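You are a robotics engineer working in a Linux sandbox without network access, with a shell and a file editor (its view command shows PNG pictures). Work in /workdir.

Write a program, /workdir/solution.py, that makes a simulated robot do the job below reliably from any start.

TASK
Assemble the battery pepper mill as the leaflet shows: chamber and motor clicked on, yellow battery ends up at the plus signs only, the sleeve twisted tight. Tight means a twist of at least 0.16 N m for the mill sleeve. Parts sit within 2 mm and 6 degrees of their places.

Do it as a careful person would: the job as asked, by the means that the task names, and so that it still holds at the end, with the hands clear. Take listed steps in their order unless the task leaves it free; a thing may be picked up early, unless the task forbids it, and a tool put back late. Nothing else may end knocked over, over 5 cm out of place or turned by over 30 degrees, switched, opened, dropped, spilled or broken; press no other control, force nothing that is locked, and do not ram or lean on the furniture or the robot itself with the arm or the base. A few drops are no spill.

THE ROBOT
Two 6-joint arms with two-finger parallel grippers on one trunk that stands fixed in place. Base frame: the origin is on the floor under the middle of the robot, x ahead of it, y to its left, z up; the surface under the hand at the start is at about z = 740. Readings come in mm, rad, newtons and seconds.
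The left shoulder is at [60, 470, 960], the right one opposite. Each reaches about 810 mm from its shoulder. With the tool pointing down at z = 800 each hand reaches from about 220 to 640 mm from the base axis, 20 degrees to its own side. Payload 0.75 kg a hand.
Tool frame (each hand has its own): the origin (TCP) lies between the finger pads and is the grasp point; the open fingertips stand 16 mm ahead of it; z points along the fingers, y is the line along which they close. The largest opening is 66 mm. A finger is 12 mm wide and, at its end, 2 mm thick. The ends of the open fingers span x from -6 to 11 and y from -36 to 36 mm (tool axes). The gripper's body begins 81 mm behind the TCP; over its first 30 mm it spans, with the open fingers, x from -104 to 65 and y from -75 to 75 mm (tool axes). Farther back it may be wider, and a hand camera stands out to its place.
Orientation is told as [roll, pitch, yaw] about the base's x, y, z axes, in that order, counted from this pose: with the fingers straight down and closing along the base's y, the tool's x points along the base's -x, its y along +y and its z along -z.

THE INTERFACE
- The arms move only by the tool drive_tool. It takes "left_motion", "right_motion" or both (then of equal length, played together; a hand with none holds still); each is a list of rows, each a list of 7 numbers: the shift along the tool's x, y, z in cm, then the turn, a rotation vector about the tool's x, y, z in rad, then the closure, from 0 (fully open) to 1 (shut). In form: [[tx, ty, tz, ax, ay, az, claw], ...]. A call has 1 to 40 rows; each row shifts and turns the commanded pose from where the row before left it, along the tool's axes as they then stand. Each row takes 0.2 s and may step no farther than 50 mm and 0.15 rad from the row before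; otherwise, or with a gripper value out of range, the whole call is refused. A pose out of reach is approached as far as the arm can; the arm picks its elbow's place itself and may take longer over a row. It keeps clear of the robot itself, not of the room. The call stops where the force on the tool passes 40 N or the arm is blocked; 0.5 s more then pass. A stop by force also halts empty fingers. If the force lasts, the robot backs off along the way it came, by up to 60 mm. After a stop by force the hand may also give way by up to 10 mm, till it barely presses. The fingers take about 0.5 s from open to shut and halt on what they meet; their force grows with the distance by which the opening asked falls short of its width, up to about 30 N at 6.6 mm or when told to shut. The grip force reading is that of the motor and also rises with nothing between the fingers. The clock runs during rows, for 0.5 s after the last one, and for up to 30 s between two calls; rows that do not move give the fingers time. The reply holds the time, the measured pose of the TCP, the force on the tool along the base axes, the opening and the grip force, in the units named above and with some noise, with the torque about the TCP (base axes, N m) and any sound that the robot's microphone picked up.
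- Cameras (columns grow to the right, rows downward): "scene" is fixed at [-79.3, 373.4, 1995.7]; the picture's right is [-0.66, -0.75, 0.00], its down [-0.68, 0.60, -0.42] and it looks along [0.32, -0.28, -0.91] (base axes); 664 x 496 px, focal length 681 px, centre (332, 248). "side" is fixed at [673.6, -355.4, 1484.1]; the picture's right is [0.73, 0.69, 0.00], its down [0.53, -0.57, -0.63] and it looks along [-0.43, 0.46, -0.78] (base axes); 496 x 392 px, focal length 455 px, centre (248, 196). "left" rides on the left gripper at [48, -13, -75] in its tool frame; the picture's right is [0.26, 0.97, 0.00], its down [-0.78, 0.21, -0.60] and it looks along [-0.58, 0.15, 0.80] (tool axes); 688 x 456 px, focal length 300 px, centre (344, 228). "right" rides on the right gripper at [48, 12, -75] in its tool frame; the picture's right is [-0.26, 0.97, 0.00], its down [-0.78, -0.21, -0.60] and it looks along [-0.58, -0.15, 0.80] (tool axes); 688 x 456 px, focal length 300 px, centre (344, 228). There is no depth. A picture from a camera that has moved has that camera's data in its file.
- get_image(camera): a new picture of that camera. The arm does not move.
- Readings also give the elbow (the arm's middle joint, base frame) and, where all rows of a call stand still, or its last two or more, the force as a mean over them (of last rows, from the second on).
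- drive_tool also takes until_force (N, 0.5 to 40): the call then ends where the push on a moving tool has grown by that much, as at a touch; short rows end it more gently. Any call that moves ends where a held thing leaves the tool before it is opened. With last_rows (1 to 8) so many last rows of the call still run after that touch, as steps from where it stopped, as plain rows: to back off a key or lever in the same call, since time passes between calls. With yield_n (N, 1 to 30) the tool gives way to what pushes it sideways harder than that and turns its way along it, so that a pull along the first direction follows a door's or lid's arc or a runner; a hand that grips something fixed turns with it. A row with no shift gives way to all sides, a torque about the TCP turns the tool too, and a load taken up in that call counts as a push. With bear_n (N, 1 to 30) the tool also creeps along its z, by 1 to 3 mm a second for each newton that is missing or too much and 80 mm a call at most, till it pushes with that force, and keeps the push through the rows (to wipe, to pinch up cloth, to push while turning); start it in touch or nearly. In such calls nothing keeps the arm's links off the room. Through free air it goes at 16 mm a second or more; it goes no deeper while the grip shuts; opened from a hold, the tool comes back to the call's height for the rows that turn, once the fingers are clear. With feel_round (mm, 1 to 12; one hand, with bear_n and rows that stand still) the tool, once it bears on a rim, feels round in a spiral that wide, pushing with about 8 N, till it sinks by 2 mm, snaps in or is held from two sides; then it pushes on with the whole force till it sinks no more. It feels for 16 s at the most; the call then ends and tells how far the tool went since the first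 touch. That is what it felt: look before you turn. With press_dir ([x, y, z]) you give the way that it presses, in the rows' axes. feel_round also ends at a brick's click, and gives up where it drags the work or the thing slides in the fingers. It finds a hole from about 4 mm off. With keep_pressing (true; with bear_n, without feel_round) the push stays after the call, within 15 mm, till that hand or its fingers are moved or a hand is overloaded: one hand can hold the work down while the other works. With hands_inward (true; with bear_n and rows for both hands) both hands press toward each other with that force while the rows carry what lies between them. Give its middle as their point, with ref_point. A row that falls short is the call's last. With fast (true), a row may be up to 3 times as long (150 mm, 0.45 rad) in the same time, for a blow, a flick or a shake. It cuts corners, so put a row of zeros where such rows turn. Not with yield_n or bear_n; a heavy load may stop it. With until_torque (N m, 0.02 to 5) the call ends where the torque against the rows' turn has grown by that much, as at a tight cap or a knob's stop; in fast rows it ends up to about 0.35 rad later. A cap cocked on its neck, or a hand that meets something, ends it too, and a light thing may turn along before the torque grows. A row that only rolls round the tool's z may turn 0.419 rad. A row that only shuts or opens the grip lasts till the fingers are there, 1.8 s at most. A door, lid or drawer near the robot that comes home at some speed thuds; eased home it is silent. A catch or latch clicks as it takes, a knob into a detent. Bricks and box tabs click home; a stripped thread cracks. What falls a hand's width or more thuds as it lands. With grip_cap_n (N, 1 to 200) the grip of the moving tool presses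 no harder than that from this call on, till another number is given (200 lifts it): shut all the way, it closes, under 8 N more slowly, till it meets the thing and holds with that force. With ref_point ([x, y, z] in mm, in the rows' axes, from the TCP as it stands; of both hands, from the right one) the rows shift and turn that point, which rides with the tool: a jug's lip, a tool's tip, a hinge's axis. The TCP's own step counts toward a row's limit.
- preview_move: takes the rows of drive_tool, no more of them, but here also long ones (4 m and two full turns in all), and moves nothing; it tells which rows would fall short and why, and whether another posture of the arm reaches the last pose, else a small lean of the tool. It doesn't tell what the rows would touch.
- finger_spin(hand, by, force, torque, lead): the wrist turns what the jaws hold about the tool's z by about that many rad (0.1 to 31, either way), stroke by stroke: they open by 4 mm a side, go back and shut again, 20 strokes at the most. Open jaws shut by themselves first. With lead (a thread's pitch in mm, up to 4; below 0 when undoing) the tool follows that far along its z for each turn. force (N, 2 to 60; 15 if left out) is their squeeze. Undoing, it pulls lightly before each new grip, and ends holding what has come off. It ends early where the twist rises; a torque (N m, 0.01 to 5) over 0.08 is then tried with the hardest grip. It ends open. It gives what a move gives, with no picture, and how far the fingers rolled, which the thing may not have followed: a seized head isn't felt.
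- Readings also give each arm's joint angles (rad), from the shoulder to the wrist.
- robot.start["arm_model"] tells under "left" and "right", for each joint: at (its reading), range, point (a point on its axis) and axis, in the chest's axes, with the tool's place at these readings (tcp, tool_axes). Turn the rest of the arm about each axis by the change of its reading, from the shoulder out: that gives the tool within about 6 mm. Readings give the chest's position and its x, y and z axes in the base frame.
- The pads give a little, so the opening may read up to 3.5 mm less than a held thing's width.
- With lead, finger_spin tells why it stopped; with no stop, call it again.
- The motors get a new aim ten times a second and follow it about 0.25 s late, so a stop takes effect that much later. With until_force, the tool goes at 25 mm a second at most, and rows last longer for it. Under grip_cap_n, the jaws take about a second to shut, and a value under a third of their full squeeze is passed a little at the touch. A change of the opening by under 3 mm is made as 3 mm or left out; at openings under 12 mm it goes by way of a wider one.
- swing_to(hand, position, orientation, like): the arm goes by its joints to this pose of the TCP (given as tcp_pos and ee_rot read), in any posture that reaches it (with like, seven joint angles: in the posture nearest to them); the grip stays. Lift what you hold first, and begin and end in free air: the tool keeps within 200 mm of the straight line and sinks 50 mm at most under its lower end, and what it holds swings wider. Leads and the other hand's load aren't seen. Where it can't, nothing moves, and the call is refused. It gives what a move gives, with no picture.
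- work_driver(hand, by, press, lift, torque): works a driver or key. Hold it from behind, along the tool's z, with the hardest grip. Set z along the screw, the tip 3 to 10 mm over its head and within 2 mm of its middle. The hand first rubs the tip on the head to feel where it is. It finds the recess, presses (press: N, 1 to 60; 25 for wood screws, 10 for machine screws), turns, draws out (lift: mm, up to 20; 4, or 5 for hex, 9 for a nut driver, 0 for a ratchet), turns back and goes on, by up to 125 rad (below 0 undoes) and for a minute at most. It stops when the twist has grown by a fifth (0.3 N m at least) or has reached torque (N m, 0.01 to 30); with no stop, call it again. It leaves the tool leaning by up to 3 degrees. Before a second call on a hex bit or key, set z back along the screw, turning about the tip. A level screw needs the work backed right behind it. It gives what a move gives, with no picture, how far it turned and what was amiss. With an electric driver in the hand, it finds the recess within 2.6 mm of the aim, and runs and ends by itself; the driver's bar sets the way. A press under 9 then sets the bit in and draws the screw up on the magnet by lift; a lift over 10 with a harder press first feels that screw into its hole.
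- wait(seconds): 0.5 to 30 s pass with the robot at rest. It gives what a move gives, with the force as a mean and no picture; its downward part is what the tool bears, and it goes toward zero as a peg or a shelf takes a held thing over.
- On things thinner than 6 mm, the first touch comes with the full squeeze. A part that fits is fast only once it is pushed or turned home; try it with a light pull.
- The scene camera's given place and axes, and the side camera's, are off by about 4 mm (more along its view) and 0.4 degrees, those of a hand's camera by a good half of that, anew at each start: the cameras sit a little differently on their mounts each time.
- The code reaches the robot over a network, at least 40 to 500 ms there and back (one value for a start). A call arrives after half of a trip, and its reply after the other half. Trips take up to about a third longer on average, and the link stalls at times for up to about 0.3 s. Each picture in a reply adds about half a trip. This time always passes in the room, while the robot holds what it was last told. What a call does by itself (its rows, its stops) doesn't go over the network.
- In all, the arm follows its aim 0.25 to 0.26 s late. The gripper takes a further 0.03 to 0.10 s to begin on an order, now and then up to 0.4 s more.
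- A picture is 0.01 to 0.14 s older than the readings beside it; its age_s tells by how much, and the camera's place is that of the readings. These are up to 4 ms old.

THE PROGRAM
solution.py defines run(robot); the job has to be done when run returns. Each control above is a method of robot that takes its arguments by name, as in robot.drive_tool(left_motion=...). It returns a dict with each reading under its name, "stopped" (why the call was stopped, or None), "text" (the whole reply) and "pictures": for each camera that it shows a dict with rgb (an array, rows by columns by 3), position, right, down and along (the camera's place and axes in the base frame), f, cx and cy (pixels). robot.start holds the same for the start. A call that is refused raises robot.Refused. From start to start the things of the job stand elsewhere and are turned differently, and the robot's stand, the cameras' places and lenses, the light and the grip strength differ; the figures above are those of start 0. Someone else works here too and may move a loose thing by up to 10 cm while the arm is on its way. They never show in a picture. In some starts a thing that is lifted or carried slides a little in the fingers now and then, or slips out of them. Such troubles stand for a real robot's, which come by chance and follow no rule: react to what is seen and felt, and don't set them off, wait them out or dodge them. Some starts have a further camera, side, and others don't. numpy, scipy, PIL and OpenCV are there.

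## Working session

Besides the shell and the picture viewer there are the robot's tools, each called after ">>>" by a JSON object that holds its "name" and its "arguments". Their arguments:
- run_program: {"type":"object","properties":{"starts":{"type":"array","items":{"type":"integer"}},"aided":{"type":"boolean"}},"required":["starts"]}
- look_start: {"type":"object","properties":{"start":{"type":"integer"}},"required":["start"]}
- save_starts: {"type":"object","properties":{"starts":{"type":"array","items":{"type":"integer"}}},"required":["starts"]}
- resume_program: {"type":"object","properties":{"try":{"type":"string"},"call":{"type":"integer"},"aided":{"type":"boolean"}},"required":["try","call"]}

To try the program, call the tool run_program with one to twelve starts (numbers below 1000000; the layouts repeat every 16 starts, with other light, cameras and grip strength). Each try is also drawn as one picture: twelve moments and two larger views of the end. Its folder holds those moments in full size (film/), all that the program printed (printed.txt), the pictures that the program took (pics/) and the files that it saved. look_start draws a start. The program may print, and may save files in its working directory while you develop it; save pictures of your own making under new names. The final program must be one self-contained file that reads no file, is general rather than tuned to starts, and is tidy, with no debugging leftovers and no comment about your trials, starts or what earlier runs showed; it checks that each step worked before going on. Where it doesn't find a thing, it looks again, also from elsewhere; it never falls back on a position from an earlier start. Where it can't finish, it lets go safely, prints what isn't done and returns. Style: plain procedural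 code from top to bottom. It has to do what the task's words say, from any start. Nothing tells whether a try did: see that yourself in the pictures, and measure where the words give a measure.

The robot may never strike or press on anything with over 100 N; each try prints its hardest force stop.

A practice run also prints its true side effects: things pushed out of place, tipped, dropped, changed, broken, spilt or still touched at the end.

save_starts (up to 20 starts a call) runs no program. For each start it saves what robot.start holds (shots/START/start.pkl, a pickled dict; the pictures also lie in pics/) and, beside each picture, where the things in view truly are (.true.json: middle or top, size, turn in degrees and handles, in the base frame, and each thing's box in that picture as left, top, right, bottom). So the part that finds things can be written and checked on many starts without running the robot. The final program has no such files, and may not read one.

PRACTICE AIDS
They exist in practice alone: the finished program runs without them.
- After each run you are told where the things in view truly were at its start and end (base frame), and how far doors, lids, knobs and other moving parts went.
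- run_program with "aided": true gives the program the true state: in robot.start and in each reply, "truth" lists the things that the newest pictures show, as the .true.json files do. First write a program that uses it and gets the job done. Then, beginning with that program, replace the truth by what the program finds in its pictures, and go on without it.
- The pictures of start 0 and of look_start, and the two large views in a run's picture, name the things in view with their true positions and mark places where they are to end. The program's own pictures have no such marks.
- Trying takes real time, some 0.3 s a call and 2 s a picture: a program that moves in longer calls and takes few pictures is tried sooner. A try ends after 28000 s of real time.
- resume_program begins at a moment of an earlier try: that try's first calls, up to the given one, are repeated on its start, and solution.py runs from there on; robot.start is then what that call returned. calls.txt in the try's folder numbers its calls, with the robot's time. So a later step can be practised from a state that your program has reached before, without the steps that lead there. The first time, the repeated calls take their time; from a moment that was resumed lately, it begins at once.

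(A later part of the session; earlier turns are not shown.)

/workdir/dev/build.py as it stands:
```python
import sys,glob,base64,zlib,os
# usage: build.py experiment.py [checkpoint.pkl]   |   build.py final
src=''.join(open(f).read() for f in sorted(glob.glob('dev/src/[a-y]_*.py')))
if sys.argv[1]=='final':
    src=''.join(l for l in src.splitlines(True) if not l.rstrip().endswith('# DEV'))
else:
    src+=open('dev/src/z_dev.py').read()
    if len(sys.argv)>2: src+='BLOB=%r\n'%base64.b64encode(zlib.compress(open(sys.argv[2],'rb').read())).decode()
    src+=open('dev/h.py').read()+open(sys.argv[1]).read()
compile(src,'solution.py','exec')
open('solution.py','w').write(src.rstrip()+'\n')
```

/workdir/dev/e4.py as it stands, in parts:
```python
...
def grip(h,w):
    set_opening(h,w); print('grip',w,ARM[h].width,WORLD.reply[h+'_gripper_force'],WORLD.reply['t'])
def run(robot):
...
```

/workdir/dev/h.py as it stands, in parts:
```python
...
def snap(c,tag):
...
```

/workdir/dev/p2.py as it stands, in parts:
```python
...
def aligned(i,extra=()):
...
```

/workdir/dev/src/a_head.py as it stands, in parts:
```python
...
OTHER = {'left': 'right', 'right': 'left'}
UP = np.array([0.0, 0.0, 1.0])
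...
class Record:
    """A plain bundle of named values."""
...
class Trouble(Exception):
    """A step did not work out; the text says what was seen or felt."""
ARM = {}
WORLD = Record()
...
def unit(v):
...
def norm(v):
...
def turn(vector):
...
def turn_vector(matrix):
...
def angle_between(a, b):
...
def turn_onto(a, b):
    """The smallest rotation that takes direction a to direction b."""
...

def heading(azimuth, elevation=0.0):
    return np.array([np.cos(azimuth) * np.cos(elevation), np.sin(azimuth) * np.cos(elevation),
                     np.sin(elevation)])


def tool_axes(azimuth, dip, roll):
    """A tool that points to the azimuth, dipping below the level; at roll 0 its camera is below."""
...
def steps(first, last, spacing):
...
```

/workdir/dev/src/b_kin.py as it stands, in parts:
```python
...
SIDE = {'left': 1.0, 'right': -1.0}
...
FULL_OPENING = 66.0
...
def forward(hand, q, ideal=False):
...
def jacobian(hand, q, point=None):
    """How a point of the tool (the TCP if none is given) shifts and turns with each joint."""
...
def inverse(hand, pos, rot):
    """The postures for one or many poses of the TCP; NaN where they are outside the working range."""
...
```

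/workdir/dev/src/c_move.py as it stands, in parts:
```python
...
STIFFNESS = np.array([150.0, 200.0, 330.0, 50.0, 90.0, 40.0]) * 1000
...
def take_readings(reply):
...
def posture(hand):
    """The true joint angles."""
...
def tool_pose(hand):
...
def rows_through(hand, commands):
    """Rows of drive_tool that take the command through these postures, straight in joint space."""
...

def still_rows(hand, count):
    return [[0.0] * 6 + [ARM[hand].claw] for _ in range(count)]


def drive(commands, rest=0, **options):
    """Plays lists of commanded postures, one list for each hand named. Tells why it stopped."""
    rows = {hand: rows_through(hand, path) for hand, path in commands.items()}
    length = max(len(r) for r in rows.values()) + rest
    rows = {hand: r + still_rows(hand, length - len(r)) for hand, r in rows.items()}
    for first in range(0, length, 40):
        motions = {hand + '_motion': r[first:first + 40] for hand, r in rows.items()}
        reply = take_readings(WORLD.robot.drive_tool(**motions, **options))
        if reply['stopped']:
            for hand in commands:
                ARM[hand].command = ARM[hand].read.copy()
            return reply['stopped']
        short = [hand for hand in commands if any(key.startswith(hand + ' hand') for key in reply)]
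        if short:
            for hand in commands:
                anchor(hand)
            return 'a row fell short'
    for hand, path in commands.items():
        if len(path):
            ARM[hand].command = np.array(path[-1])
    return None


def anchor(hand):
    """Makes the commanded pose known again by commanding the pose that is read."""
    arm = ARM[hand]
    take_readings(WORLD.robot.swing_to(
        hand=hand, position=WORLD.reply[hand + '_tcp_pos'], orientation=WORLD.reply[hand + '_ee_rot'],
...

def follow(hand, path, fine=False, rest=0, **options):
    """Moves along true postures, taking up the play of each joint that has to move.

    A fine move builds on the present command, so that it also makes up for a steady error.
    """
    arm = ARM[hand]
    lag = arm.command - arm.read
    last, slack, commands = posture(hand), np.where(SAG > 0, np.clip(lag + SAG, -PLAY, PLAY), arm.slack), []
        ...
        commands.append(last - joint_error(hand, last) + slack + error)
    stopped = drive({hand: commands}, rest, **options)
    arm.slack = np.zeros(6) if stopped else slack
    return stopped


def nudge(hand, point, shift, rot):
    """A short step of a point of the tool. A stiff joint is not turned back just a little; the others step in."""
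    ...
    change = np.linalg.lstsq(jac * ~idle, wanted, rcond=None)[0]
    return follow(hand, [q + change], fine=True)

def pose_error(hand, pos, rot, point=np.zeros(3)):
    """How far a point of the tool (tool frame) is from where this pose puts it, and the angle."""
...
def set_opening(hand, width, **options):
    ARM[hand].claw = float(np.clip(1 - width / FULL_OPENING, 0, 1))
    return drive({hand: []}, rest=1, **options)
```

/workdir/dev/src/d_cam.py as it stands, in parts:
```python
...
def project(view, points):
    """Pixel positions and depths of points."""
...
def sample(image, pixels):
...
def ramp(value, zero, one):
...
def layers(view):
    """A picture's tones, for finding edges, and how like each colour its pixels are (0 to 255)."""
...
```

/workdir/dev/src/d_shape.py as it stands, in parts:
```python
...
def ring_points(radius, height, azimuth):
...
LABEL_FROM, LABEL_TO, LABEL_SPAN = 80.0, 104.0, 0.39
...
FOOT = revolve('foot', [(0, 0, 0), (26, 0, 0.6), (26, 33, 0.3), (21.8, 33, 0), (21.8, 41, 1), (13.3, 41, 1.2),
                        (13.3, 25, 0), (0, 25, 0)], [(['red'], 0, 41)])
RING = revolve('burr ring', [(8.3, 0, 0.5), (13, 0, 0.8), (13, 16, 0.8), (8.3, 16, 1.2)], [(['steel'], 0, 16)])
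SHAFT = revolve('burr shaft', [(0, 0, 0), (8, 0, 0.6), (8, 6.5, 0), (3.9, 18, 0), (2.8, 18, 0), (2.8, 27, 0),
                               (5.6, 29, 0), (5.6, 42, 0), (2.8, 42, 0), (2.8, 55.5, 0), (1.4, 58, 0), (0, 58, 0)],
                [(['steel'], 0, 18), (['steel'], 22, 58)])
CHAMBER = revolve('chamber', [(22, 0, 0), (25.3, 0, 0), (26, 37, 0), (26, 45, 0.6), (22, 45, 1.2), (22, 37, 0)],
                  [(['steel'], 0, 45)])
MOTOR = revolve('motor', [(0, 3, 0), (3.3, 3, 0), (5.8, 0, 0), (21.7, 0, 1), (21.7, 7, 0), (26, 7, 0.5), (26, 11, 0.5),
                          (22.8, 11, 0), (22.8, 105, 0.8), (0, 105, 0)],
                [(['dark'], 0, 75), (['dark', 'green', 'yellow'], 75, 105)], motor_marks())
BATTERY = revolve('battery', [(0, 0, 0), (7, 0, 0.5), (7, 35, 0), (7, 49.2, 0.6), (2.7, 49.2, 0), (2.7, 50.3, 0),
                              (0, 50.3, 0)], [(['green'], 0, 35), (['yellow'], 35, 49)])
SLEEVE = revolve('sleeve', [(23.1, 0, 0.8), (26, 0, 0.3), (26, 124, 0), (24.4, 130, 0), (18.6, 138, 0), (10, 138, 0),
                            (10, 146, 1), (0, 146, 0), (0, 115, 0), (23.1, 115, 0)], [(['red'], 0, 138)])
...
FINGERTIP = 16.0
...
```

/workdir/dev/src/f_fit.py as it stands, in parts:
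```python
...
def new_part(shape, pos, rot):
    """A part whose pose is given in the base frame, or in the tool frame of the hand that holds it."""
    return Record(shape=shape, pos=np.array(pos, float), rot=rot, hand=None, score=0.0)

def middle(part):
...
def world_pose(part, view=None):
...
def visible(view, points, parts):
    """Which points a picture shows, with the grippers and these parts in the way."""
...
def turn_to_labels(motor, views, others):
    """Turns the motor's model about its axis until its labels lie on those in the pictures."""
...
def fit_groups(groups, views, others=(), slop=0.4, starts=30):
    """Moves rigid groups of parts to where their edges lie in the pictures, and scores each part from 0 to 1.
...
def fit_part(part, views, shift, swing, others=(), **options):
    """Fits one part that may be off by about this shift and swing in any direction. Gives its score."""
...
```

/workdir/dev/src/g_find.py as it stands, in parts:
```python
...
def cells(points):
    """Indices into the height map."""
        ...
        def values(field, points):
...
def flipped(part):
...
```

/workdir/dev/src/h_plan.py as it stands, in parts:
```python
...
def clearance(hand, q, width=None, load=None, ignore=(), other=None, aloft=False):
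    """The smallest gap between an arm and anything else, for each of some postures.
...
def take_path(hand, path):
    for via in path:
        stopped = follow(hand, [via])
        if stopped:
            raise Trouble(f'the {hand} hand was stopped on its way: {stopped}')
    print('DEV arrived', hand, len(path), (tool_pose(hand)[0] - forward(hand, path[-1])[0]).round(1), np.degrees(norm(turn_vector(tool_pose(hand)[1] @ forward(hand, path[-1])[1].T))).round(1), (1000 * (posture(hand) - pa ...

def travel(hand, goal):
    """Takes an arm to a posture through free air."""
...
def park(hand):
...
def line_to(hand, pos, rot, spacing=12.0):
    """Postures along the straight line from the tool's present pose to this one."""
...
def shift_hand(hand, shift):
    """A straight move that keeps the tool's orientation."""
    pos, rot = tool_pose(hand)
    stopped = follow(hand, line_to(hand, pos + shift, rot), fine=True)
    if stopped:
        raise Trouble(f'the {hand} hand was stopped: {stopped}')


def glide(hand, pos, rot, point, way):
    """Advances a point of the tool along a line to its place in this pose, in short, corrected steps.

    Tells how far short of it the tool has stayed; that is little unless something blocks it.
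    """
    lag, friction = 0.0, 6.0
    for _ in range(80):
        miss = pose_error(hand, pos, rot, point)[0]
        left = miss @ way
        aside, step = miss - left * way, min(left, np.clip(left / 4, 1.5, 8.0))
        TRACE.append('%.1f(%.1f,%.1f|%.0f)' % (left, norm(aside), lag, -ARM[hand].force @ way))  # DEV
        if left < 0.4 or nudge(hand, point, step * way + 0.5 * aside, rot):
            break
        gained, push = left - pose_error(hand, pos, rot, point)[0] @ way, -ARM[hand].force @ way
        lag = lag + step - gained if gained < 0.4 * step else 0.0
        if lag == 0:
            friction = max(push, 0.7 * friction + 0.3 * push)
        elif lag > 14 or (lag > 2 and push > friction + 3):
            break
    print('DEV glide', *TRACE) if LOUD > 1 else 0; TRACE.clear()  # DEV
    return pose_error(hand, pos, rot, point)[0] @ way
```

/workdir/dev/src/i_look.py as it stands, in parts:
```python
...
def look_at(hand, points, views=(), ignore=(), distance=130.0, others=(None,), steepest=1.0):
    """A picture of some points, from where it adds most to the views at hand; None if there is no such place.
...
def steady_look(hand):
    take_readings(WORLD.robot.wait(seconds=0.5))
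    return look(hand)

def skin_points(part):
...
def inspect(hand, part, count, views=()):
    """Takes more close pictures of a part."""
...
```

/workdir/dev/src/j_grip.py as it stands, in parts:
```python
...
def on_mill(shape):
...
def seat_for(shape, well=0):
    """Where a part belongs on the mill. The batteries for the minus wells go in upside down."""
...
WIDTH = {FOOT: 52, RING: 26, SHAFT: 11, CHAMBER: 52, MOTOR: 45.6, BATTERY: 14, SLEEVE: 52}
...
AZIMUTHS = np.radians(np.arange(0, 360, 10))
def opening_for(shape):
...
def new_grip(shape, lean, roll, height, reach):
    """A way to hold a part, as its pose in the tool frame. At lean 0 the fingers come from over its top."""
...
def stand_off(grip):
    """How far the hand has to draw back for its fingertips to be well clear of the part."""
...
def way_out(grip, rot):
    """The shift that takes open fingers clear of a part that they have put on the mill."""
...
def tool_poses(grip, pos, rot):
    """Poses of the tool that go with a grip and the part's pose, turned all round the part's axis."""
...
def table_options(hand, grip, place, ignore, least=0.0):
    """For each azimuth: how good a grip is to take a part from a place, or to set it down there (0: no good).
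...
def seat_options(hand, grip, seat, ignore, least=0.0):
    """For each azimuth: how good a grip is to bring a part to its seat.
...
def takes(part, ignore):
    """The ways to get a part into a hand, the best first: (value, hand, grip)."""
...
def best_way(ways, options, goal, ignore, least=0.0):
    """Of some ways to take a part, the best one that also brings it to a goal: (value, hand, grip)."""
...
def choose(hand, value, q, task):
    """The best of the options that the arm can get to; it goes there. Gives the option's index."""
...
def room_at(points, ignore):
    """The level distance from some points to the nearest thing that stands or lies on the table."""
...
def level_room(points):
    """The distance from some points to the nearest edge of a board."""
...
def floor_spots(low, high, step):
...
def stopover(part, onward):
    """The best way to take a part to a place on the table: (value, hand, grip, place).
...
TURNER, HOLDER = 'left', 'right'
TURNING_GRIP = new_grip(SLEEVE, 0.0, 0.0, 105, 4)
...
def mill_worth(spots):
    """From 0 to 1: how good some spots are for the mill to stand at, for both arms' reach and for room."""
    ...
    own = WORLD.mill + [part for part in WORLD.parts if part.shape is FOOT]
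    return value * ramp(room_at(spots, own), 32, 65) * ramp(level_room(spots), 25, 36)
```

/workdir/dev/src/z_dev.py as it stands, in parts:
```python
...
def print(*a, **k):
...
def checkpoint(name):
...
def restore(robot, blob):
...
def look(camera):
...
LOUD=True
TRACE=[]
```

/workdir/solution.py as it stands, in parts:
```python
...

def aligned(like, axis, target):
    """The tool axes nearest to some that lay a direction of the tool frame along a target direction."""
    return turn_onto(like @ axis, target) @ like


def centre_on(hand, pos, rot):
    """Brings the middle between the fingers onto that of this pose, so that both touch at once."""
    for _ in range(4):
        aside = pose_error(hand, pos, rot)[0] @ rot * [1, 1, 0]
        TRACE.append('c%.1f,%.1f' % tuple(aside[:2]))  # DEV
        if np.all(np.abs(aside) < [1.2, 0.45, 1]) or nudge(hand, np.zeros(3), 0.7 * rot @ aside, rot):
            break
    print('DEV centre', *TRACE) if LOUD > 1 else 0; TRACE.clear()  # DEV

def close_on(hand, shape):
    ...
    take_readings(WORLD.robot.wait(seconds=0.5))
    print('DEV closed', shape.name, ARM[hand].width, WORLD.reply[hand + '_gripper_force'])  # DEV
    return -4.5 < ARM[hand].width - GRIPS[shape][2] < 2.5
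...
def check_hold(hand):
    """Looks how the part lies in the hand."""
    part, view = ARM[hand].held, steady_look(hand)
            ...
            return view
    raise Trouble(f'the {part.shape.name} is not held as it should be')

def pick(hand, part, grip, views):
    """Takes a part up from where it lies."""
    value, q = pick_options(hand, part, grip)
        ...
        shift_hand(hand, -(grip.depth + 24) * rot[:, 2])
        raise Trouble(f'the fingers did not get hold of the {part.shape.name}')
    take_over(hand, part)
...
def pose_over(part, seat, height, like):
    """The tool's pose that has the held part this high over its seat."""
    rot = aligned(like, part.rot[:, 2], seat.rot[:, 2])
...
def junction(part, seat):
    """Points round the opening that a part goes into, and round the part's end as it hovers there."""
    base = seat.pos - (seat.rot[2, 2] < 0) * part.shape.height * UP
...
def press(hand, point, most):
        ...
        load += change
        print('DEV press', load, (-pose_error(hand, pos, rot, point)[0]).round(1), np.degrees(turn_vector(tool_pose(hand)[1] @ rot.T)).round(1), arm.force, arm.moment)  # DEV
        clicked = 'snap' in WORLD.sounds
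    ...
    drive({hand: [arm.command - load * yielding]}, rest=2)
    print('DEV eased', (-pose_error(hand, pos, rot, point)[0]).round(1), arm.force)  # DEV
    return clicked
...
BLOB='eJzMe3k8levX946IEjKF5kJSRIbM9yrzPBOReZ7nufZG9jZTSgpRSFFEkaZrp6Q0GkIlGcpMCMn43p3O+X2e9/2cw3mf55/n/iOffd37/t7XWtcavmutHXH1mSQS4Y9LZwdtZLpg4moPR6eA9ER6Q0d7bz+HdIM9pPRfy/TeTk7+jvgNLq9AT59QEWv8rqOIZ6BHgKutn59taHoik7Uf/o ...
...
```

View /workdir/start0/pics/000_scene.png

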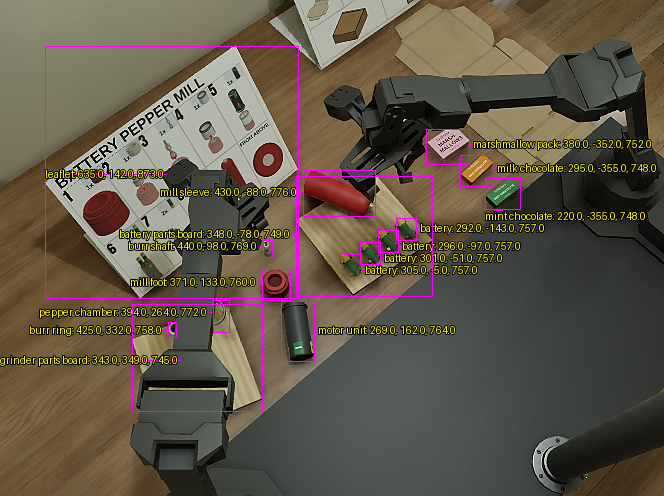

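```bash
cd /workdir; python3 - <<'EOF'
import re
def sub(f,a,b):
    s=open(f).read(); assert s.count(a)==1,(f,a,s.count(a)); open(f,'w').write(s.replace(a,b))
f='dev/src/c_move.py'
sub(f,'''    """Plays lists of commanded postures, one list for each hand named. Tells why it stopped."""
    rows = {hand: rows_through(hand, path) for hand, path in commands.items()}
    length = max(len(r) for r in rows.values()) + rest
    rows = {hand: r + still_rows(hand, length - len(r)) for hand, r in rows.items()}
    for first in range(0, length, 40):
        motions = {hand + '_motion': r[first:first + 40] for hand, r in rows.items()}
        reply = take_readings(WORLD.robot.drive_tool(**motions, **options))
        if reply['stopped']:
            for hand in commands:
                ARM[hand].command = ARM[hand].read.copy()
            return reply['stopped']
        short = [hand for hand in commands if any(key.startswith(hand + ' hand') for key in reply)]
        if short:
            for hand in commands:
                anchor(hand)
            return 'a row fell short'
    for hand, path in commands.items():
        if len(path):
            ARM[hand].command = np.array(path[-1])
    return None


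def anchor(hand):
    """Makes the commanded pose known again by commanding the pose that is read."""
    arm = ARM[hand]
    take_readings(''','''    """Plays a list of commanded postures, and then some rows at rest."""
    arm = ARM[hand]
    rows = rows_through(hand, commands) + [[0.0] * 6 + [arm.claw]] * rest
    for first in range(0, len(rows), 40):
        reply = take_readings(WORLD.robot.drive_tool(**{hand + '_motion': rows[first:first + 40]}, **options))
        if reply['stopped'] or any(key.startswith(hand + ' hand') for key in reply):
            arm.command, arm.slack = arm.read.copy(), np.zeros(6)
            if not reply['stopped']:
                anchor(hand)
            raise Trouble(f'the {hand} hand was stopped: {reply["stopped"] or "a row fell short"}')
    arm.command = ([arm.command] + commands)[-1]


def anchor(hand):
    """Makes the commanded pose known again by commanding the pose that is read."""
    take_readings(''')
sub(f,'''def still_rows(hand, count):
    return [[0.0] * 6 + [ARM[hand].claw] for _ in range(count)]


def drive(commands, rest=0, **options):''','''def drive(hand, commands, rest=0, **options):''')
sub(f,'''def follow(hand, path, fine=False, rest=0, **options):''','''def pause():
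    take_readings(WORLD.robot.wait(seconds=0.5))


def follow(hand, path, fine=False):''')
sub(f,'''    stopped = drive({hand: commands}, rest, **options)
    arm.slack = np.zeros(6) if stopped else slack
    return stopped
''','''    drive(hand, commands)
    arm.slack = slack
''')
sub(f,"    return follow(hand, [q + change], fine=True)","    follow(hand, [q + change], fine=True)")
sub(f,"    return drive({hand: []}, rest=1, **options)","    drive(hand, [], rest=1, **options)")
f='dev/src/h_plan.py'
sub(f,'''        stopped = follow(hand, [via])
        if stopped:
            raise Trouble(f'the {hand} hand was stopped on its way: {stopped}')
''','''        follow(hand, [via])
''')
sub(f,'''    stopped = follow(hand, line_to(hand, pos + shift, rot), fine=True)
    if stopped:
        raise Trouble(f'the {hand} hand was stopped: {stopped}')
''','''    follow(hand, line_to(hand, pos + shift, rot), fine=True)


def withdraw(hand):
    """Takes a hand that is close to something away from it: upward with a load, else where there is most room."""
    load = ARM[hand].held
    for _ in range(6):
        if clearance(hand, posture(hand), load=load)[0] > 12:
            break
        pos, rot = tool_pose(hand)
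        ways = [UP] if load else [-rot[:, 2], UP]
        shift_hand(hand, 25 * max(ways, key=lambda way: clearance(hand, line_to(hand, pos + 25 * way, rot)).mean()))
''')
s=open(f).read(); i=s.index('def glide(')
s=s[:i]+'''def glide(hand, pos, rot, point, way):
    """Advances a point of the tool along a line to its place in this pose, in short, corrected steps.

    Tells how far short of it the tool has stayed. Where something blocks it, it takes the push off again.
    """
    arm = ARM[hand]
    lag, friction, unloaded, waited = 0.0, 6.0, arm.command, 0
    for _ in range(90):
        miss = pose_error(hand, pos, rot, point)[0]
        left = miss @ way
        aside, step = miss - left * way, min(left, np.clip(left / 4, 1.5, 8.0))
        TRACE.append('%.1f(%.1f,%.1f|%.0f)' % (left, norm(aside), lag, -arm.force @ way))  # DEV
        if left < 0.4:
            break
        if norm(aside) > 2.5 and waited < 4:
            nudge(hand, point, 0.6 * aside, rot)
            waited += 1
            continue
        nudge(hand, point, step * way + 0.5 * aside, rot)
        gained, push = left - pose_error(hand, pos, rot, point)[0] @ way, -arm.force @ way
        lag = lag + step - gained if gained < 0.4 * step else 0.0
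        if lag == 0:
            friction, unloaded = max(push, 0.7 * friction + 0.3 * push), arm.command
        elif lag > 14 or (lag > 2 and push > friction + 3):
            drive(hand, [unloaded])
            break
    print('DEV glide', *TRACE) if LOUD > 1 else 0; TRACE.clear()  # DEV
    return left


'''
open(f,'w').write(s)
f='dev/src/i_look.py'
sub(f,"    take_readings(WORLD.robot.wait(seconds=0.5))\n","    pause()\n")
f='dev/src/j_grip.py'
sub(f,'''    return value * ramp(room_at(spots, own), 32, 65) * ramp(level_room(spots), 25, 36)''',
'''    value *= ramp(norm(spots[:, :2] - [340, 100]), 500, 0)
    return value * ramp(room_at(spots, own), 32, 65) * ramp(level_room(spots), 25, 36)''')
EOF
cat > dev/src/k_pick.py <<'EOF'
# ---------------------------------------------------------------- measuring parts

SURE = 0.3
# How far a part may be off, as shifts and turns: in the tool's axes when held, else in those of the base.
IN_HAND = np.array([2.5, 0.5, 2.5, 0.025, 0.1, 0.025])
ON_TABLE = np.array([2.0, 2.0, 1.0, 0.01, 0.01, 0.001])


def others_than(*parts):
    return [part for part in WORLD.parts if part not in parts]


def refit(groups, views, **options):
    """Fits groups of parts to pictures and tells whether they show each group; if not, nothing is moved."""
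    before = [(part, part.pos, part.rot) for group, _ in groups for part in group]
    if views:
        fit_groups(groups, views, WORLD.parts, **options)
        if all(any(part.score > SURE and part.support >= 25 for part in group) for group, _ in groups):
            return True
    for part, pos, rot in before:
        part.pos, part.rot = pos, rot
    return False


def yellow_on_top(battery, views):
    """Whether a battery's yellow end is where its model has it."""
    votes = 0.0
    for view, (height, sign) in itertools.product(views, ((5, -1), (11, -1), (39, 1), (45, 1))):
        pos, rot = world_pose(battery, view)
        toward = unit(np.cross(rot[:, 2], np.cross(view.pos - pos, rot[:, 2])))
        point = (pos + height * rot[:, 2] + 7.5 * toward)[None]
        if visible(view, point, WORLD.parts)[0]:
            pixel = project(view, point)[0][None]
            votes += sign * (sample(layers(view)['yellow'], pixel) - sample(layers(view)['green'], pixel)).sum()
    return votes >= 0


def lose(part):
    WORLD.parts.remove(part)
    raise Trouble(f'the {part.shape.name} is not where it was taken to be')


def examine(hand, part):
    """Fits a loose part to close pictures, trying it upright and the other way round too. Gives the pictures."""
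    shape, views, others = part.shape, inspect(hand, part, 2), others_than(part)
    if not views:
        raise Trouble(f'the {hand} hand finds no place from which to see the {shape.name}')
    twins = []
    for start in (part, flipped(part)):
        twins.append(new_part(shape, start.pos, start.rot))
        fit_part(twins[-1], views, 2.5, 0.1, others, starts=50)
        if abs(start.rot[2, 2]) > 0.9:
            axis = np.sign(start.rot[2, 2]) * UP
            centre = np.r_[middle(part)[:2], WORLD.floor[cells(middle(part))] + shape.height / 2]
            twins.append(new_part(shape, centre - axis * shape.height / 2, aligned(twins[-1].rot, UP, axis)))
            fit_groups([([twins[-1]], ON_TABLE * [1.3, 1.3, 1, 0.6, 0.6, 1])], views, others, starts=50)
    best = max(twins, key=lambda twin: twin.score * twin.support ** 0.5 * (1 + 0.1 * (twin.rot[2, 2] > 0.999)))
    print('DEV examine', shape.name, [(round(float(t.score), 2), int(t.support), round(float(np.degrees(np.arccos(t.rot[2, 2]))))) for t in twins], (middle(best) - middle(part)).round(1), middle(best).round(1))  # DEV
    if best.score < SURE:
        WORLD.decoys += [part] * (not part.examined)
        lose(part)
    part.pos, part.rot, part.examined = best.pos, best.rot, True
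    if (shape is RING and part.rot[2, 2] < -0.5) or (shape is BATTERY and not yellow_on_top(part, views)):
        part.pos, part.rot = flipped(part).pos, flipped(part).rot
    return views


def check_hold(hand):
    """Looks how the part lies in the hand."""
    part, view = ARM[hand].held, steady_look(hand)
    if holds(hand, part.shape):
        for scale in (1, 2.5):
            if refit([([part], IN_HAND * [scale, 1, scale, 1, scale, 1])], [view], starts=60):
                return view
    raise Trouble(f'the {part.shape.name} is not held as it should be')


# ---------------------------------------------------------------- picking up and setting down

def holds(hand, shape):
    return -6 < ARM[hand].width - WIDTH[shape] < 2.5


def centre_on(hand, pos, rot):
    """Brings the middle between the fingers onto that of this pose, so that both touch at once."""
    for _ in range(4):
        aside = pose_error(hand, pos, rot)[0] @ rot * [1, 1, 0]
        TRACE.append('c%.1f,%.1f' % tuple(aside[:2]))  # DEV
        if np.all(np.abs(aside) < [1.2, 0.45, 1]):
            break
        nudge(hand, np.zeros(3), 0.7 * rot @ aside, rot)
    print('DEV centre', *TRACE) if LOUD > 1 else 0; TRACE.clear()  # DEV


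def grasp(hand, part, grip, like):
    """Advances the open fingers round a part and shuts them, gently at first."""
    rot = aligned(like, grip.rot[:, 2], part.rot[:, 2])
    pos = part.pos - rot @ grip.pos
    if glide(hand, pos, rot, np.zeros(3), rot[:, 2]) < 3:
        centre_on(hand, pos, rot)
        set_opening(hand, 0.0, grip_cap_n=6)
        set_opening(hand, 0.0, grip_cap_n=200)
        pause()
        print('DEV closed', part.shape.name, ARM[hand].width, WORLD.reply[hand + '_gripper_force'])  # DEV
        if holds(hand, part.shape):
            return
    open_and_leave(hand, opening_for(part.shape), -stand_off(grip) * rot[:, 2])
    raise Trouble(f'the fingers did not get hold of the {part.shape.name}')


def open_and_leave(hand, width, shift):
    set_opening(hand, width)
    pause()
    shift_hand(hand, shift)


def pick(hand, part, grip, views):
    """Takes a part up from where it lies."""
    value, q = table_options(hand, grip, part, [part])
    set_opening(hand, opening_for(part.shape))
    best = choose(hand, value, q[1], f'take the {part.shape.name}')
    views = views + [steady_look(hand)]
    fit_part(part, views, 1.5, 0.03, WORLD.parts)
    if fit_part(Record(**vars(part)), views[-1:], 1.5, 0.02, others_than(part)) < 0.8 * SURE:
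        lose(part)
    grasp(hand, part, grip, forward(hand, q[0, best])[1])
    origin, frame = tool_pose(hand)
    pos, rot = (part.pos - origin) @ frame, frame.T @ part.rot
    along = (grip.reach * UP - pos) @ rot[:, 2]
    pinch, level = (pos + along * rot[:, 2]) * [1, 0, 1], unit(rot[:, 2] * [1, 0, 1])
    part.pos, part.rot, part.reach = pinch - along * level, aligned(rot, UP, level), grip.reach
    part.hand, ARM[hand].held = hand, part
    shift_hand(hand, 45 * UP)
    withdraw(hand)
    check_hold(hand)


def let_go(hand, width, shift):
    part = ARM[hand].held
    (part.pos, part.rot), part.hand, ARM[hand].held = world_pose(part), None, None
    open_and_leave(hand, width, shift)


def put_down(hand, place):
    """Sets the held part down on the table."""
    part = ARM[hand].held
    value, q = table_options(hand, part, place, [part])
    best = choose(hand, value, q[2], f'set the {part.shape.name} down')
    check_hold(hand)
    rot = aligned(forward(hand, q[0, best])[1], part.rot[:, 2], place.rot[:, 2])
    if glide(hand, place.pos - rot @ part.pos - 2 * UP, rot, middle(part), -UP) > 7:
        raise Trouble(f'something is in the way where the {part.shape.name} is to be set down')
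    let_go(hand, opening_for(part.shape), -stand_off(part) * rot[:, 2])


def detours(part, options, goal, least):
    """Moves on the table that open a way from a part to a goal: (value, hand, grip, place, the part to move)."""
    def onward(place, ignore=()):
        return best_way(takes(place, [part, *ignore]), options, goal, [part, *ignore])[0]

    yield stopover(part, onward) + (part,)
    for other in others_than(part, *WORLD.mill) if not part.hand else ():
        freed = onward(part, [other]) if norm(middle(other) - middle(part)) < 200 else 0
        if freed > least:
            yield stopover(other, lambda place: freed * (norm(middle(place) - middle(part)) > 150)) + (other,)


def get_hold(part, options, goal):
    """Takes a part with a grip that brings it to a goal, and gives the hand.

    Where there is no good grip, it moves the part or one that is in the way instead, and gives None.
    """
    def plan():
        return best_way(takes(part, [part]), options, goal, [part])

    views = []
    if not part.hand:
        hand = plan()[1] or ('left' if part.pos[1] > 0 else 'right')
        park(OTHER[hand])
        views = examine(hand, part)
    value, hand, grip = plan()
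    print('DEV plan', part.shape.name, round(value, 2), hand, grip and (round(np.degrees(np.arccos(-grip.rot[2, 2]))), grip.reach), WORLD.reply['t'])  # DEV
    place, moved = None, part
    if value < 0.08:
        detour = max(detours(part, options, goal, 2 * value), key=lambda way: way[0])
        print('DEV detour', detour[0], detour[1], detour[3] and middle(detour[3]), detour[4].shape.name)  # DEV
        if detour[0] > 2 * value:
            value, hand, grip, place, moved = detour
    if not hand:
        raise Trouble(f'there is no way to take the {part.shape.name} to its place')
    park(OTHER[hand])
    if not moved.hand:
        pick(hand, moved, grip, views if moved is part else examine(hand, moved))
    if place:
        put_down(hand, place)
    return None if place else hand


EOF
cat > dev/src/l_place.py <<'EOF'
# ---------------------------------------------------------------- putting a part on the mill

SNAPPING = (CHAMBER, MOTOR)
# The openings at which both fingertips meet the top of a part.
TIP_OPENING = {RING: 19, SHAFT: 0, CHAMBER: 46, MOTOR: 0, BATTERY: 0}


def pose_over(part, seat, height, like):
    """The tool's pose that has the held part this high over its seat."""
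    rot = aligned(like, part.rot[:, 2], seat.rot[:, 2])
    return seat.pos + height * WORLD.mill[0].rot[:, 2] - rot @ part.pos, rot


def ends(seat):
    """The heights, in a part's own frame, of its lower and its upper end when it is on the mill."""
    return (0.0, seat.shape.height) if seat.rot[2, 2] > 0 else (seat.shape.height, 0.0)


def junction(seat):
    """Points round the opening that a part goes into, and round the part's end as it hovers there."""
    base, radius = seat.pos + ends(seat)[0] * seat.rot[:, 2], max(seat.shape.radius, 13) + 1.5
    return np.concatenate([base + ring_points(radius, seat.clear + rise, AZIMUTHS[::3]) for rise in (1, 14)])


def measure(views, scale, *groups):
    """Fits the mill, and further groups of parts, to the same pictures."""
    spread = np.r_[ON_TABLE[:5], 0.04 if on_mill(MOTOR) else 0.001]
    if not refit([*groups, (WORLD.mill, spread * scale)], [view for view in views if view]):
        WORLD.in_doubt = max(part.score for part in WORLD.mill) < SURE + 0.1
        raise Trouble('the pictures do not show the mill and its next part as they should be')


def line_up(hand, well):
    """Brings the held part to just over its opening, measuring with both hands' cameras. Gives the tool's axes."""
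    part, helper = ARM[hand].held, OTHER[hand]
    seat = seat_for(part.shape, well)
    value, q = seat_options(hand, part, seat, [part])
    best = choose(hand, value, q[1], f'bring the {part.shape.name} to the mill')
    like = forward(hand, q[0, best])[1]
    side = look_at(helper, junction(seat), [check_hold(hand)], [part], 120.0, q[:, best], steepest=0.7)
    measure([side, steady_look(hand)], 1.5, ([part], IN_HAND * 1.5))
    for height in (8, 6, 4):
        seat = seat_for(part.shape, well)
        glide(hand, *pose_over(part, seat, seat.clear + height, like), part.pos + ends(seat)[0] * part.rot[:, 2], -UP)
        before = world_pose(part)[0] - seat.pos
        measure([side and steady_look(helper), look(hand)], 0.5, ([part], IN_HAND * 0.5))
        if norm(world_pose(part)[0] - seat_for(part.shape, well).pos - before) < 1.0:
            break
    return like


def yielding(hand, point):
    """The change of an arm's command that presses a point of the tool straight down with 1 N more."""
    pos, rot = tool_pose(hand)
    return -jacobian(hand, posture(hand), pos + rot @ point)[2] / STIFFNESS


def press(hand, point, most):
    """Presses straight down with a point of the tool, harder and harder until it snaps; then eases off."""
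    arm, (pos, rot) = ARM[hand], tool_pose(hand)
    jac, way, load = jacobian(hand, posture(hand), pos + rot @ point), yielding(hand, point), 0
    while load < most and 'snap' not in WORLD.sounds:
        miss = pose_error(hand, pos, rot, point)[0]
        if miss[2] > 7 or arm.force[2] > 33:
            break
        drive(hand, [arm.command + 4 * way + np.linalg.solve(jac, np.r_[miss[:2], np.zeros(4)])], rest=2)
        load += 4
        print('DEV press', load, (-pose_error(hand, pos, rot, point)[0]).round(1), np.degrees(turn_vector(tool_pose(hand)[1] @ rot.T)).round(1), arm.force) if LOUD > 1 else 0  # DEV
    drive(hand, [arm.command - load * way], rest=2)
    print('DEV eased', load, (-pose_error(hand, pos, rot, point)[0]).round(1), arm.force)  # DEV


def put_on(hand, well):
    """Lowers the held part into its place, clicks it on if it is of that kind, and lets go."""
    part = ARM[hand].held
    like = line_up(hand, well)
    seat, snaps = seat_for(part.shape, well), part.shape in SNAPPING
    tip, goal = part.pos + ends(seat)[0] * part.rot[:, 2], seat.release - 2.0 * snaps
    WORLD.sounds = ''
    height = goal + glide(hand, *pose_over(part, seat, goal, like), tip, -UP)
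    print('DEV height', round(height, 1), 'entry', seat.entry, 'release', seat.release, ARM[hand].force)  # DEV
    if height > min(seat.entry - 2, seat.release + 6):
        raise Trouble(f'the {part.shape.name} stops {height:.0f} mm over its place')
    if snaps:
        press(hand, tip, 36)
    width = WIDTH[BATTERY] + 4 if part.shape is BATTERY else opening_for(part.shape)
    let_go(hand, width, way_out(part, tool_pose(hand)[1]))
    rest = seat_for(part.shape, well)
    part.pos, part.rot = rest.pos, aligned(part.rot, UP, rest.rot[:, 2])


def height_over_seat(hand, part, well):
    """Measures how far a part that was put on the mill stands over its place."""
    seat, helper = seat_for(part.shape, well), OTHER[hand]
    views = [steady_look(helper), look(hand)]
    if part.shape in (BATTERY, SLEEVE):
        views = views[:1] + [look_at(hand, skin_points(part), views[:1], [part], 150.0, steepest=0.8) or views[1]]
    for rise in (0, 0.3 * seat.entry, seat.release, seat.entry):
        part.pos = seat.pos + rise * UP
        if refit([([part], np.array([0.7, 0.7, 3, 0.02, 0.02, 0.01])), (WORLD.mill, ON_TABLE)], views):
            break
    else:
        lose(part)
    seat = seat_for(part.shape, well)
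    off = middle(part) - middle(seat)
    print('DEV off seat', part.shape.name, off.round(1), np.degrees(angle_between(part.rot[:, 2], seat.rot[:, 2])).round(1), round(part.score, 2), part.support, WORLD.sounds)  # DEV
    if norm(off[:2]) > 2.5 or angle_between(part.rot[:, 2], seat.rot[:, 2]) > 0.1:
        raise Trouble(f'the {part.shape.name} sits askew')
    return off[2]


def push_home(hand, part):
    """Presses a part that is in line down with the fingertips."""
    shape, upper = part.shape, ends(part)[1]
    grip = new_grip(shape, np.pi * (upper == 0), 0.0, upper, FINGERTIP)
    grip.pos[0] += 4 * (TIP_OPENING[shape] == 0)
    value, q = table_options(hand, grip, part, [part])
    park(OTHER[hand])
    set_opening(hand, TIP_OPENING[shape])
    best = choose(hand, value, q[1], f'press the {shape.name}')
    side = look_at(OTHER[hand], skin_points(part), [], [part], 150.0, q[:2, best], steepest=0.7)
    refit([([part] + WORLD.mill, ON_TABLE)], [view for view in (side, steady_look(hand)) if view])
    rot = aligned(forward(hand, q[0, best])[1], UP, -UP)
    if glide(hand, part.pos - rot @ grip.pos - 4 * UP, rot, FINGERTIP * UP, -UP) > 1:
        press(hand, FINGERTIP * UP, 40 if shape in SNAPPING else 8)
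    shift_hand(hand, 40 * UP)


def add_part(shape, well):
    """Puts the next part on the mill, or makes a move that prepares that."""
    seat = seat_for(shape, well)
    loose = [part for part in others_than(*WORLD.mill) if part.shape is shape]
    if len(loose) > 1:
        loose.sort(key=lambda part: (not part.hand, -best_way(takes(part, [part]), seat_options, seat, [part])[0]))
    part = loose[0]
    hand = get_hold(part, seat_options, seat)
    if not hand:
        return
    put_on(hand, well)
    for last_look in (False, True):
        height = height_over_seat(hand, part, well)
        if height < 1.6 and (shape not in SNAPPING or 'snap' in WORLD.sounds or last_look):
            break
        if last_look or shape is SLEEVE:
            raise Trouble(f'the {shape.name} stands {height:.1f} mm over its place')
        push_home(hand, part)
    seat = seat_for(shape, well)
    part.pos, part.rot = seat.pos, aligned(part.rot, UP, seat.rot[:, 2])
    WORLD.mill.append(part)
    if shape is MOTOR:
        read_labels(hand, part)


def read_labels(hand, motor):
    """Finds out which way the labels and the wells of the motor face."""
    top = motor.pos + np.concatenate([ring_points(23.5, height, AZIMUTHS[::3]) for height in (LABEL_FROM, 106)])
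    views = []
    for _ in range(2):
        views += filter(None, [look_at(hand, top, views, [motor], 130.0, steepest=0.75)])
    turn_to_labels(motor, views, others_than(motor))
    measure(views, 1.0)


def set_up_foot():
    """Stands the foot where both hands can work on the mill, unless it stands at such a place."""
    foot = next(part for part in WORLD.parts if part.shape is FOOT)
    spots = floor_spots((260, 20), (450, 200), 10.0)
    worth = mill_worth(spots)
    here = mill_worth(foot.pos[None])[0] if foot.rot[2, 2] > 0.995 and not foot.hand else 0
    print('DEV foot', foot.pos.round(), round(here, 2), spots[worth.argmax()], worth.max().round(2))  # DEV
    if here < min(0.5, 0.7 * worth.max()):
        place = new_part(FOOT, spots[worth.argmax()], np.eye(3))
        hand = get_hold(foot, table_options, place)
        if hand:
            put_down(hand, place)
        return
    park('right')
    examine('left', foot)
    if foot.rot[2, 2] > 0.995:
        WORLD.mill = [foot]


EOF
python3 - <<'EOF'
def sub(f,a,b):
    s=open(f).read(); assert s.count(a)==1,(f,a,s.count(a)); open(f,'w').write(s.replace(a,b))
sub('/workdir/dev/src/a_head.py','''def heading(''','''def aligned(like, axis, target):
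    """The axes nearest to some that lay a direction, given in them, along a target direction."""
    return turn_onto(like @ axis, target) @ like


def heading(''')
sub('/workdir/dev/src/f_fit.py',"rot=rot, hand=None, score=0.0)","rot=rot, hand=None, score=0.0, examined=False)")
EOF
tail -c 300 dev/src/j_grip.py | cat -A | tail -4; grep -v '^DEV fit\|glide' runs/024_start0/log.txt | cut -c1-170 | head -50
```

```text
8 * ramp(norm(spots - middle(part)), 80, 100 if part.shape is MOTOR else 125)$
    own = WORLD.mill + [part for part in WORLD.parts if part.shape is FOOT]$
    value *= ramp(norm(spots[:, :2] - [340, 100]), 500, 0)$
    return value * ramp(room_at(spots, own), 32, 65) * ramp(level_room(spots), 25, 36)$
free -0.008 lag 0.008 [-0.03 -0.04 -0.03] [371.5 133.6 925.8] [-0.  0.  2.] R 0.00
80.67871550637044
DEV centre c-0.6,0.3
DEV closed chamber 49.0 28.6
[ 0.06  0.78 -0.6 ] [ 0.97  0.99  1.35  2.39  0.64 -2.62]
[-1.08  0.57 -0.42]
DEV centre c0.8,-4.7 c1.3,-2.8 c-0.3,-0.8 c-0.3,0.8
[377.67 134.82 924.08] [374.82 132.27 818.9 ]
DEV closed sleeve 49.8 28.2
CHECKPOINT twist call 833 t 954.1
press 0.001 lag 0.002 [ 0.01  0.   -0.02] [376.2 134.3 923.8] [-1.  0. 13.] R 0.03
run 0.394 lag 0.009 [-0.07 -0.06 -0.05] [376.  134.7 923.3] [-4.  4. 11.] R -0.03
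run 0.796 lag 0.007 [-0.04 -0.01 -0.05] [375.8 134.9 922.8] [ 1. -2. 15.] R -0.07
run 1.192 lag 0.011 [-0.06 -0.06 -0.05] [375.8 135.1 922.2] [-2.  1. 14.] R -0.05
run 1.591 lag 0.011 [-0.1  -0.08 -0.07] [375.9 135.3 921.8] [ 2. -2. 14.] R -0.05
run 1.992 lag 0.011 [-0.11 -0.07 -0.03] [375.9 135.6 921.3] [-2.  2. 11.] R -0.03
   #858 drive_tool {}: heard: pop
run 2.395 lag 0.008 [-0.09 -0.13 -0.05] [376.2 136.1 920.8] [-3.  5. 11.] R 0.01
seat 2.441 lag 0.012 [-0.11 -0.11 -0.09] [376.2 136.1 920.7] [-1.  0. 12.] R 0.00
seat 2.490 lag 0.013 [-0.08 -0.11 -0.09] [376.2 136.1 920.7] [ 1.  0. 13.] R -0.03
seat 2.540 lag 0.012 [-0.08 -0.06 -0.1 ] [376.3 136.1 920.6] [ 0.  0. 14.] R -0.03
seat 2.586 lag 0.017 [-0.07 -0.11 -0.08] [376.3 136.  920.6] [-1.  0. 11.] R -0.00
seat 2.644 lag 0.009 [-0.   -0.03 -0.05] [376.4 136.5 920.6] [-1. -0. 13.] R -0.03
seat 2.690 lag 0.013 [-0.11 -0.09 -0.08] [376.5 136.5 920.5] [-1.  0. 12.] R -0.02
seat 2.734 lag 0.019 [-0.12 -0.15 -0.15] [376.5 136.4 920.5] [-0.  1. 12.] R -0.05
seat 2.781 lag 0.021 [-0.21 -0.14 -0.15] [376.4 136.5 920.4] [ 4. -3. 15.] R -0.10
seat 2.833 lag 0.020 [-0.16 -0.16 -0.19] [376.3 136.5 920.4] [ 3. -4. 14.] R -0.09
seat 2.883 lag 0.020 [-0.22 -0.22 -0.23] [376.5 136.6 920.3] [-0.  0. 14.] R -0.13
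seat 2.930 lag 0.023 [-0.26 -0.25 -0.23] [376.6 136.5 920.3] [-1.  1. 12.] R -0.16
seat 2.981 lag 0.022 [-0.29 -0.23 -0.22] [376.6 136.4 920.3] [-1.  1. 12.] R -0.15
seat 3.039 lag 0.013 [-0.21 -0.16 -0.13] [376.6 136.3 920.3] [-1.  1. 10.] R -0.08
seat 3.089 lag 0.014 [-0.15 -0.12 -0.13] [376.6 136.3 920.2] [-1.  2. 11.] R -0.07
seat 3.130 lag 0.023 [-0.27 -0.2  -0.21] [376.8 136.4 920.1] [-2.  1. 10.] R -0.13
seat 3.181 lag 0.021 [-0.24 -0.28 -0.25] [376.9 136.2 919.9] [ 3. -2. 12.] R -0.17
seat 3.228 lag 0.025 [-0.29 -0.25 -0.27] [376.7 136.2 919.9] [ 3. -2. 12.] R -0.21
seat 3.278 lag 0.025 [-0.27 -0.26 -0.27] [376.5 136.1 919.8] [ 2. -2. 11.] R -0.20
seat 3.330 lag 0.023 [-0.25 -0.26 -0.23] [376.4 135.8 919.8] [-2.  2.  9.] R -0.17
seat 3.378 lag 0.024 [-0.29 -0.3  -0.21] [376.4 135.8 919.7] [ 1. -3. 13.] R -0.17
seat 3.427 lag 0.026 [-0.27 -0.27 -0.26] [376.5 135.7 919.7] [-2.  2.  9.] R -0.17
seat 3.478 lag 0.025 [-0.24 -0.27 -0.23] [376.6 135.7 919.7] [-2.  1. 10.] R -0.18
seat 3.526 lag 0.027 [-0.3  -0.31 -0.23] [376.6 135.7 919.6] [ 2. -3. 11.] R -0.21
seat 3.580 lag 0.023 [-0.22 -0.22 -0.23] [376.6 135.7 919.6] [-2.  1. 10.] R -0.17
seat 3.631 lag 0.022 [-0.25 -0.28 -0.24] [376.5 135.5 919.6] [ 2. -2. 12.] R -0.17
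seat 3.679 lag 0.024 [-0.21 -0.19 -0.21] [376.5 135.4 919.6] [-3.  2. 10.] R -0.15
seat 3.730 lag 0.023 [-0.19 -0.17 -0.2 ] [376.5 135.4 919.5] [ 0. -3. 13.] R -0.12
seat 3.780 lag 0.023 [-0.16 -0.13 -0.15] [376.4 135.3 919.5] [-2.  1. 10.] R -0.16
seat 3.827 lag 0.026 [-0.2  -0.19 -0.22] [376.3 135.3 919.5] [ 2. -3. 12.] R -0.20
seat 3.875 lag 0.028 [-0.24 -0.23 -0.23] [375.9 135.2 919.7] [ 1. -2. 12.] R -0.20
seat 3.930 lag 0.023 [-0.28 -0.26 -0.23] [375.8 135.1 919.7] [ 2. -4. 13.] R -0.19
seat 3.980 lag 0.023 [-0.27 -0.28 -0.23] [375.7 135.  919.7] [ 1. -3. 11.] R -0.17
```

```bash
cd /workdir; printf '\n\n' >> dev/src/j_grip.py
cat > dev/src/m_twist.py <<'EOF'
# ---------------------------------------------------------------- twisting the sleeve tight

WOUND_UP = 2.7


def twist_felt(hand):
    """The mean torque with which the sleeve resists a clockwise turn."""
    readings = []
    for _ in range(4):
        pause()
        readings.append(-ARM[hand].moment @ tool_pose(hand)[1][:, 2])
    return np.mean(readings)


def roll(hand, angle):
    """Turns the tool clockwise about its own axis."""
    drive(hand, [ARM[hand].command - SIDE[hand] * angle * np.eye(6)[5]])


def grip_sleeve():
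    """Takes the sleeve from above, with the wrist wound up for a long turn."""
    sleeve, rot = on_mill(SLEEVE), tool_axes(0.0, np.pi / 2, 0.0)
    top = sleeve.pos - rot @ TURNING_GRIP.pos
    q = inverse(TURNER, *tool_poses(TURNING_GRIP, sleeve.pos + stand_off(TURNING_GRIP) * UP, np.eye(3)))
    if np.isnan(q).all():
        raise Trouble('the sleeve is out of reach from above')
    goal = q[np.nanargmin(np.abs(q[:, 5] - SIDE[TURNER] * WOUND_UP))]
    set_opening(TURNER, FULL_OPENING)
    travel(TURNER, goal)
    band = sleeve.pos + np.concatenate([ring_points(27.0, height, AZIMUTHS[::3]) for height in (0, 110, 135)])
    side = look_at(HOLDER, band, [], [], 190.0, [goal, inverse(TURNER, top, forward(TURNER, goal)[1])], steepest=0.4)
    measure([side, steady_look(TURNER)], 1.5)
    grasp(TURNER, sleeve, TURNING_GRIP, forward(TURNER, goal)[1])


EOF
cat > dev/e10.py <<'EOF'
def rep(tag,h='left'):
    t=twist_felt(h); a=ARM[h]
    print(tag,'%.3f lag %.4f tw %.3f'%(2.7-a.read[5],a.read[5]-a.command[5],t),tool_pose(h)[0].round(1),a.force.round())
@guarded
def run(robot):
    global LOUD; LOUD=2
    restore(robot,BLOB); WORLD.decoys=[]
    part=ARM['right'].held; part.reach=4
    let_go('right',66,way_out(part,tool_pose('right')[1]))
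    seat=seat_for(SLEEVE); part.pos,part.rot=seat.pos,aligned(part.rot,UP,seat.rot[:,2])
    print(height_over_seat('right',part,0)); WORLD.mill.append(part)
    park('right'); grip_sleeve(); checkpoint('grip')
    h='left'; a=ARM[h]; rep('free'); way=yielding(h,np.zeros(3))
    drive(h,[a.command+10*way],rest=2); rep('press10')
    for k in range(8): roll(h,0.4); rep('run')
    for k in range(4): roll(h,0.1); rep('seat')
    for load in (14,18,22,26):
        drive(h,[a.command+4*way],rest=2); rep('press%d'%load)
        for k in range(4): roll(h,0.08); rep('seat')
        snap('right','load')
EOF
python3 dev/build.py dev/e10.py runs/020_start0/ck_down.pkl
```

```text
(no output)
```

>>> {"name": "resume_program", "arguments": {"try": "020_start0", "call": 753}}

```text
start 0: the program ran to its end; ended at 1099 s after 210 calls; force stops 0; side effects: mill head is still touched; picture: runs/025_start0/film.png
truly, at the start (base frame, mm): mill foot middle [371.0, 133.0, 760.0], turned -82.0 degrees; burr ring middle [425.0, 332.0, 758.0], turned 138.0 degrees; burr shaft middle [440.0, 98.0, 769.0], turned -61.0 degrees; battery middle [305.0, -5.0, 757.0], turned -95.0 degrees; battery middle [301.0, -51.0, 757.0], turned -95.0 degrees; battery middle [296.0, -97.0, 757.0], turned -95.0 degrees; battery middle [292.0, -143.0, 757.0], turned -95.0 degrees; pepper chamber middle [394.0, 264.0, 772.0], turned -75.0 degrees; motor unit middle [269.0, 162.0, 764.0], turned 60.0 degrees; mill sleeve middle [430.0, -88.0, 776.0], turned -155.0 degrees; grinder parts board middle [343.0, 349.0, 745.0], turned -109.0 degrees; battery parts board middle [348.0, -78.0, 749.0], turned -95.0 degrees; leaflet middle [635.0, 142.0, 873.0], turned -87.0 degrees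; milk chocolate middle [295.0, -355.0, 748.0], turned -87.0 degrees; mint chocolate middle [220.0, -355.0, 748.0], turned -93.0 degrees; marshmallow pack middle [380.0, -352.0, 752.0], turned -94.0 degrees
truly, at the end (base frame, mm): mill foot middle [372.0, 136.0, 760.0], turned -132.0 degrees; burr ring middle [371.0, 136.0, 773.0], turned 49.0 degrees; burr shaft middle [371.0, 136.0, 794.0], turned -110.0 degrees; pepper chamber middle [372.0, 136.0, 796.0], turned -165.0 degrees; motor unit middle [372.0, 136.0, 864.0], turned 26.0 degrees; mill sleeve middle [372.0, 136.0, 896.0], turned -64.0 degrees; battery parts board middle [348.0, -80.0, 749.0], turned -95.0 degrees; leaflet middle [635.0, 142.0, 873.0], turned -87.0 degrees; grinder parts board middle [343.0, 349.0, 745.0], turned -109.0 degrees; marshmallow pack middle [380.0, -352.0, 752.0], turned -94.0 degrees; cracker pack middle [480.0, -337.0, 751.0], turned -88.0 degrees; milk chocolate middle [295.0, -355.0, 748.0], turned -87.0 degrees; mint chocolate middle [220.0, -355.0, 748.0], turned -93.0 degrees
truly, parts that move: brown pizza box left front ear turns from 90 (shut) to 0 (open) degrees: -0 at the start, -0 to -0 on the way, -0 at the end; brown pizza box left side turns from 90 (shut) to 0 (open) degrees: 0 at the start, 0 to 0 on the way, 0 at the end; brown pizza box left back ear turns from 90 (shut) to 0 (open) degrees: 0 at the start, 0 to 0 on the way, 0 at the end; brown pizza box front wall turns from 90 (shut) to 0 (open) degrees: -0 at the start, -0 to -0 on the way, -0 at the end; brown pizza box wall top turns from 90 (shut) to 0 (open) degrees: -0 at the start, -0 to -0 on the way, -0 at the end; brown pizza box inner wall turns from 90 (shut) to 0 (open) degrees: 0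 at the start, 0 to 0 on the way, 0 at the end
```

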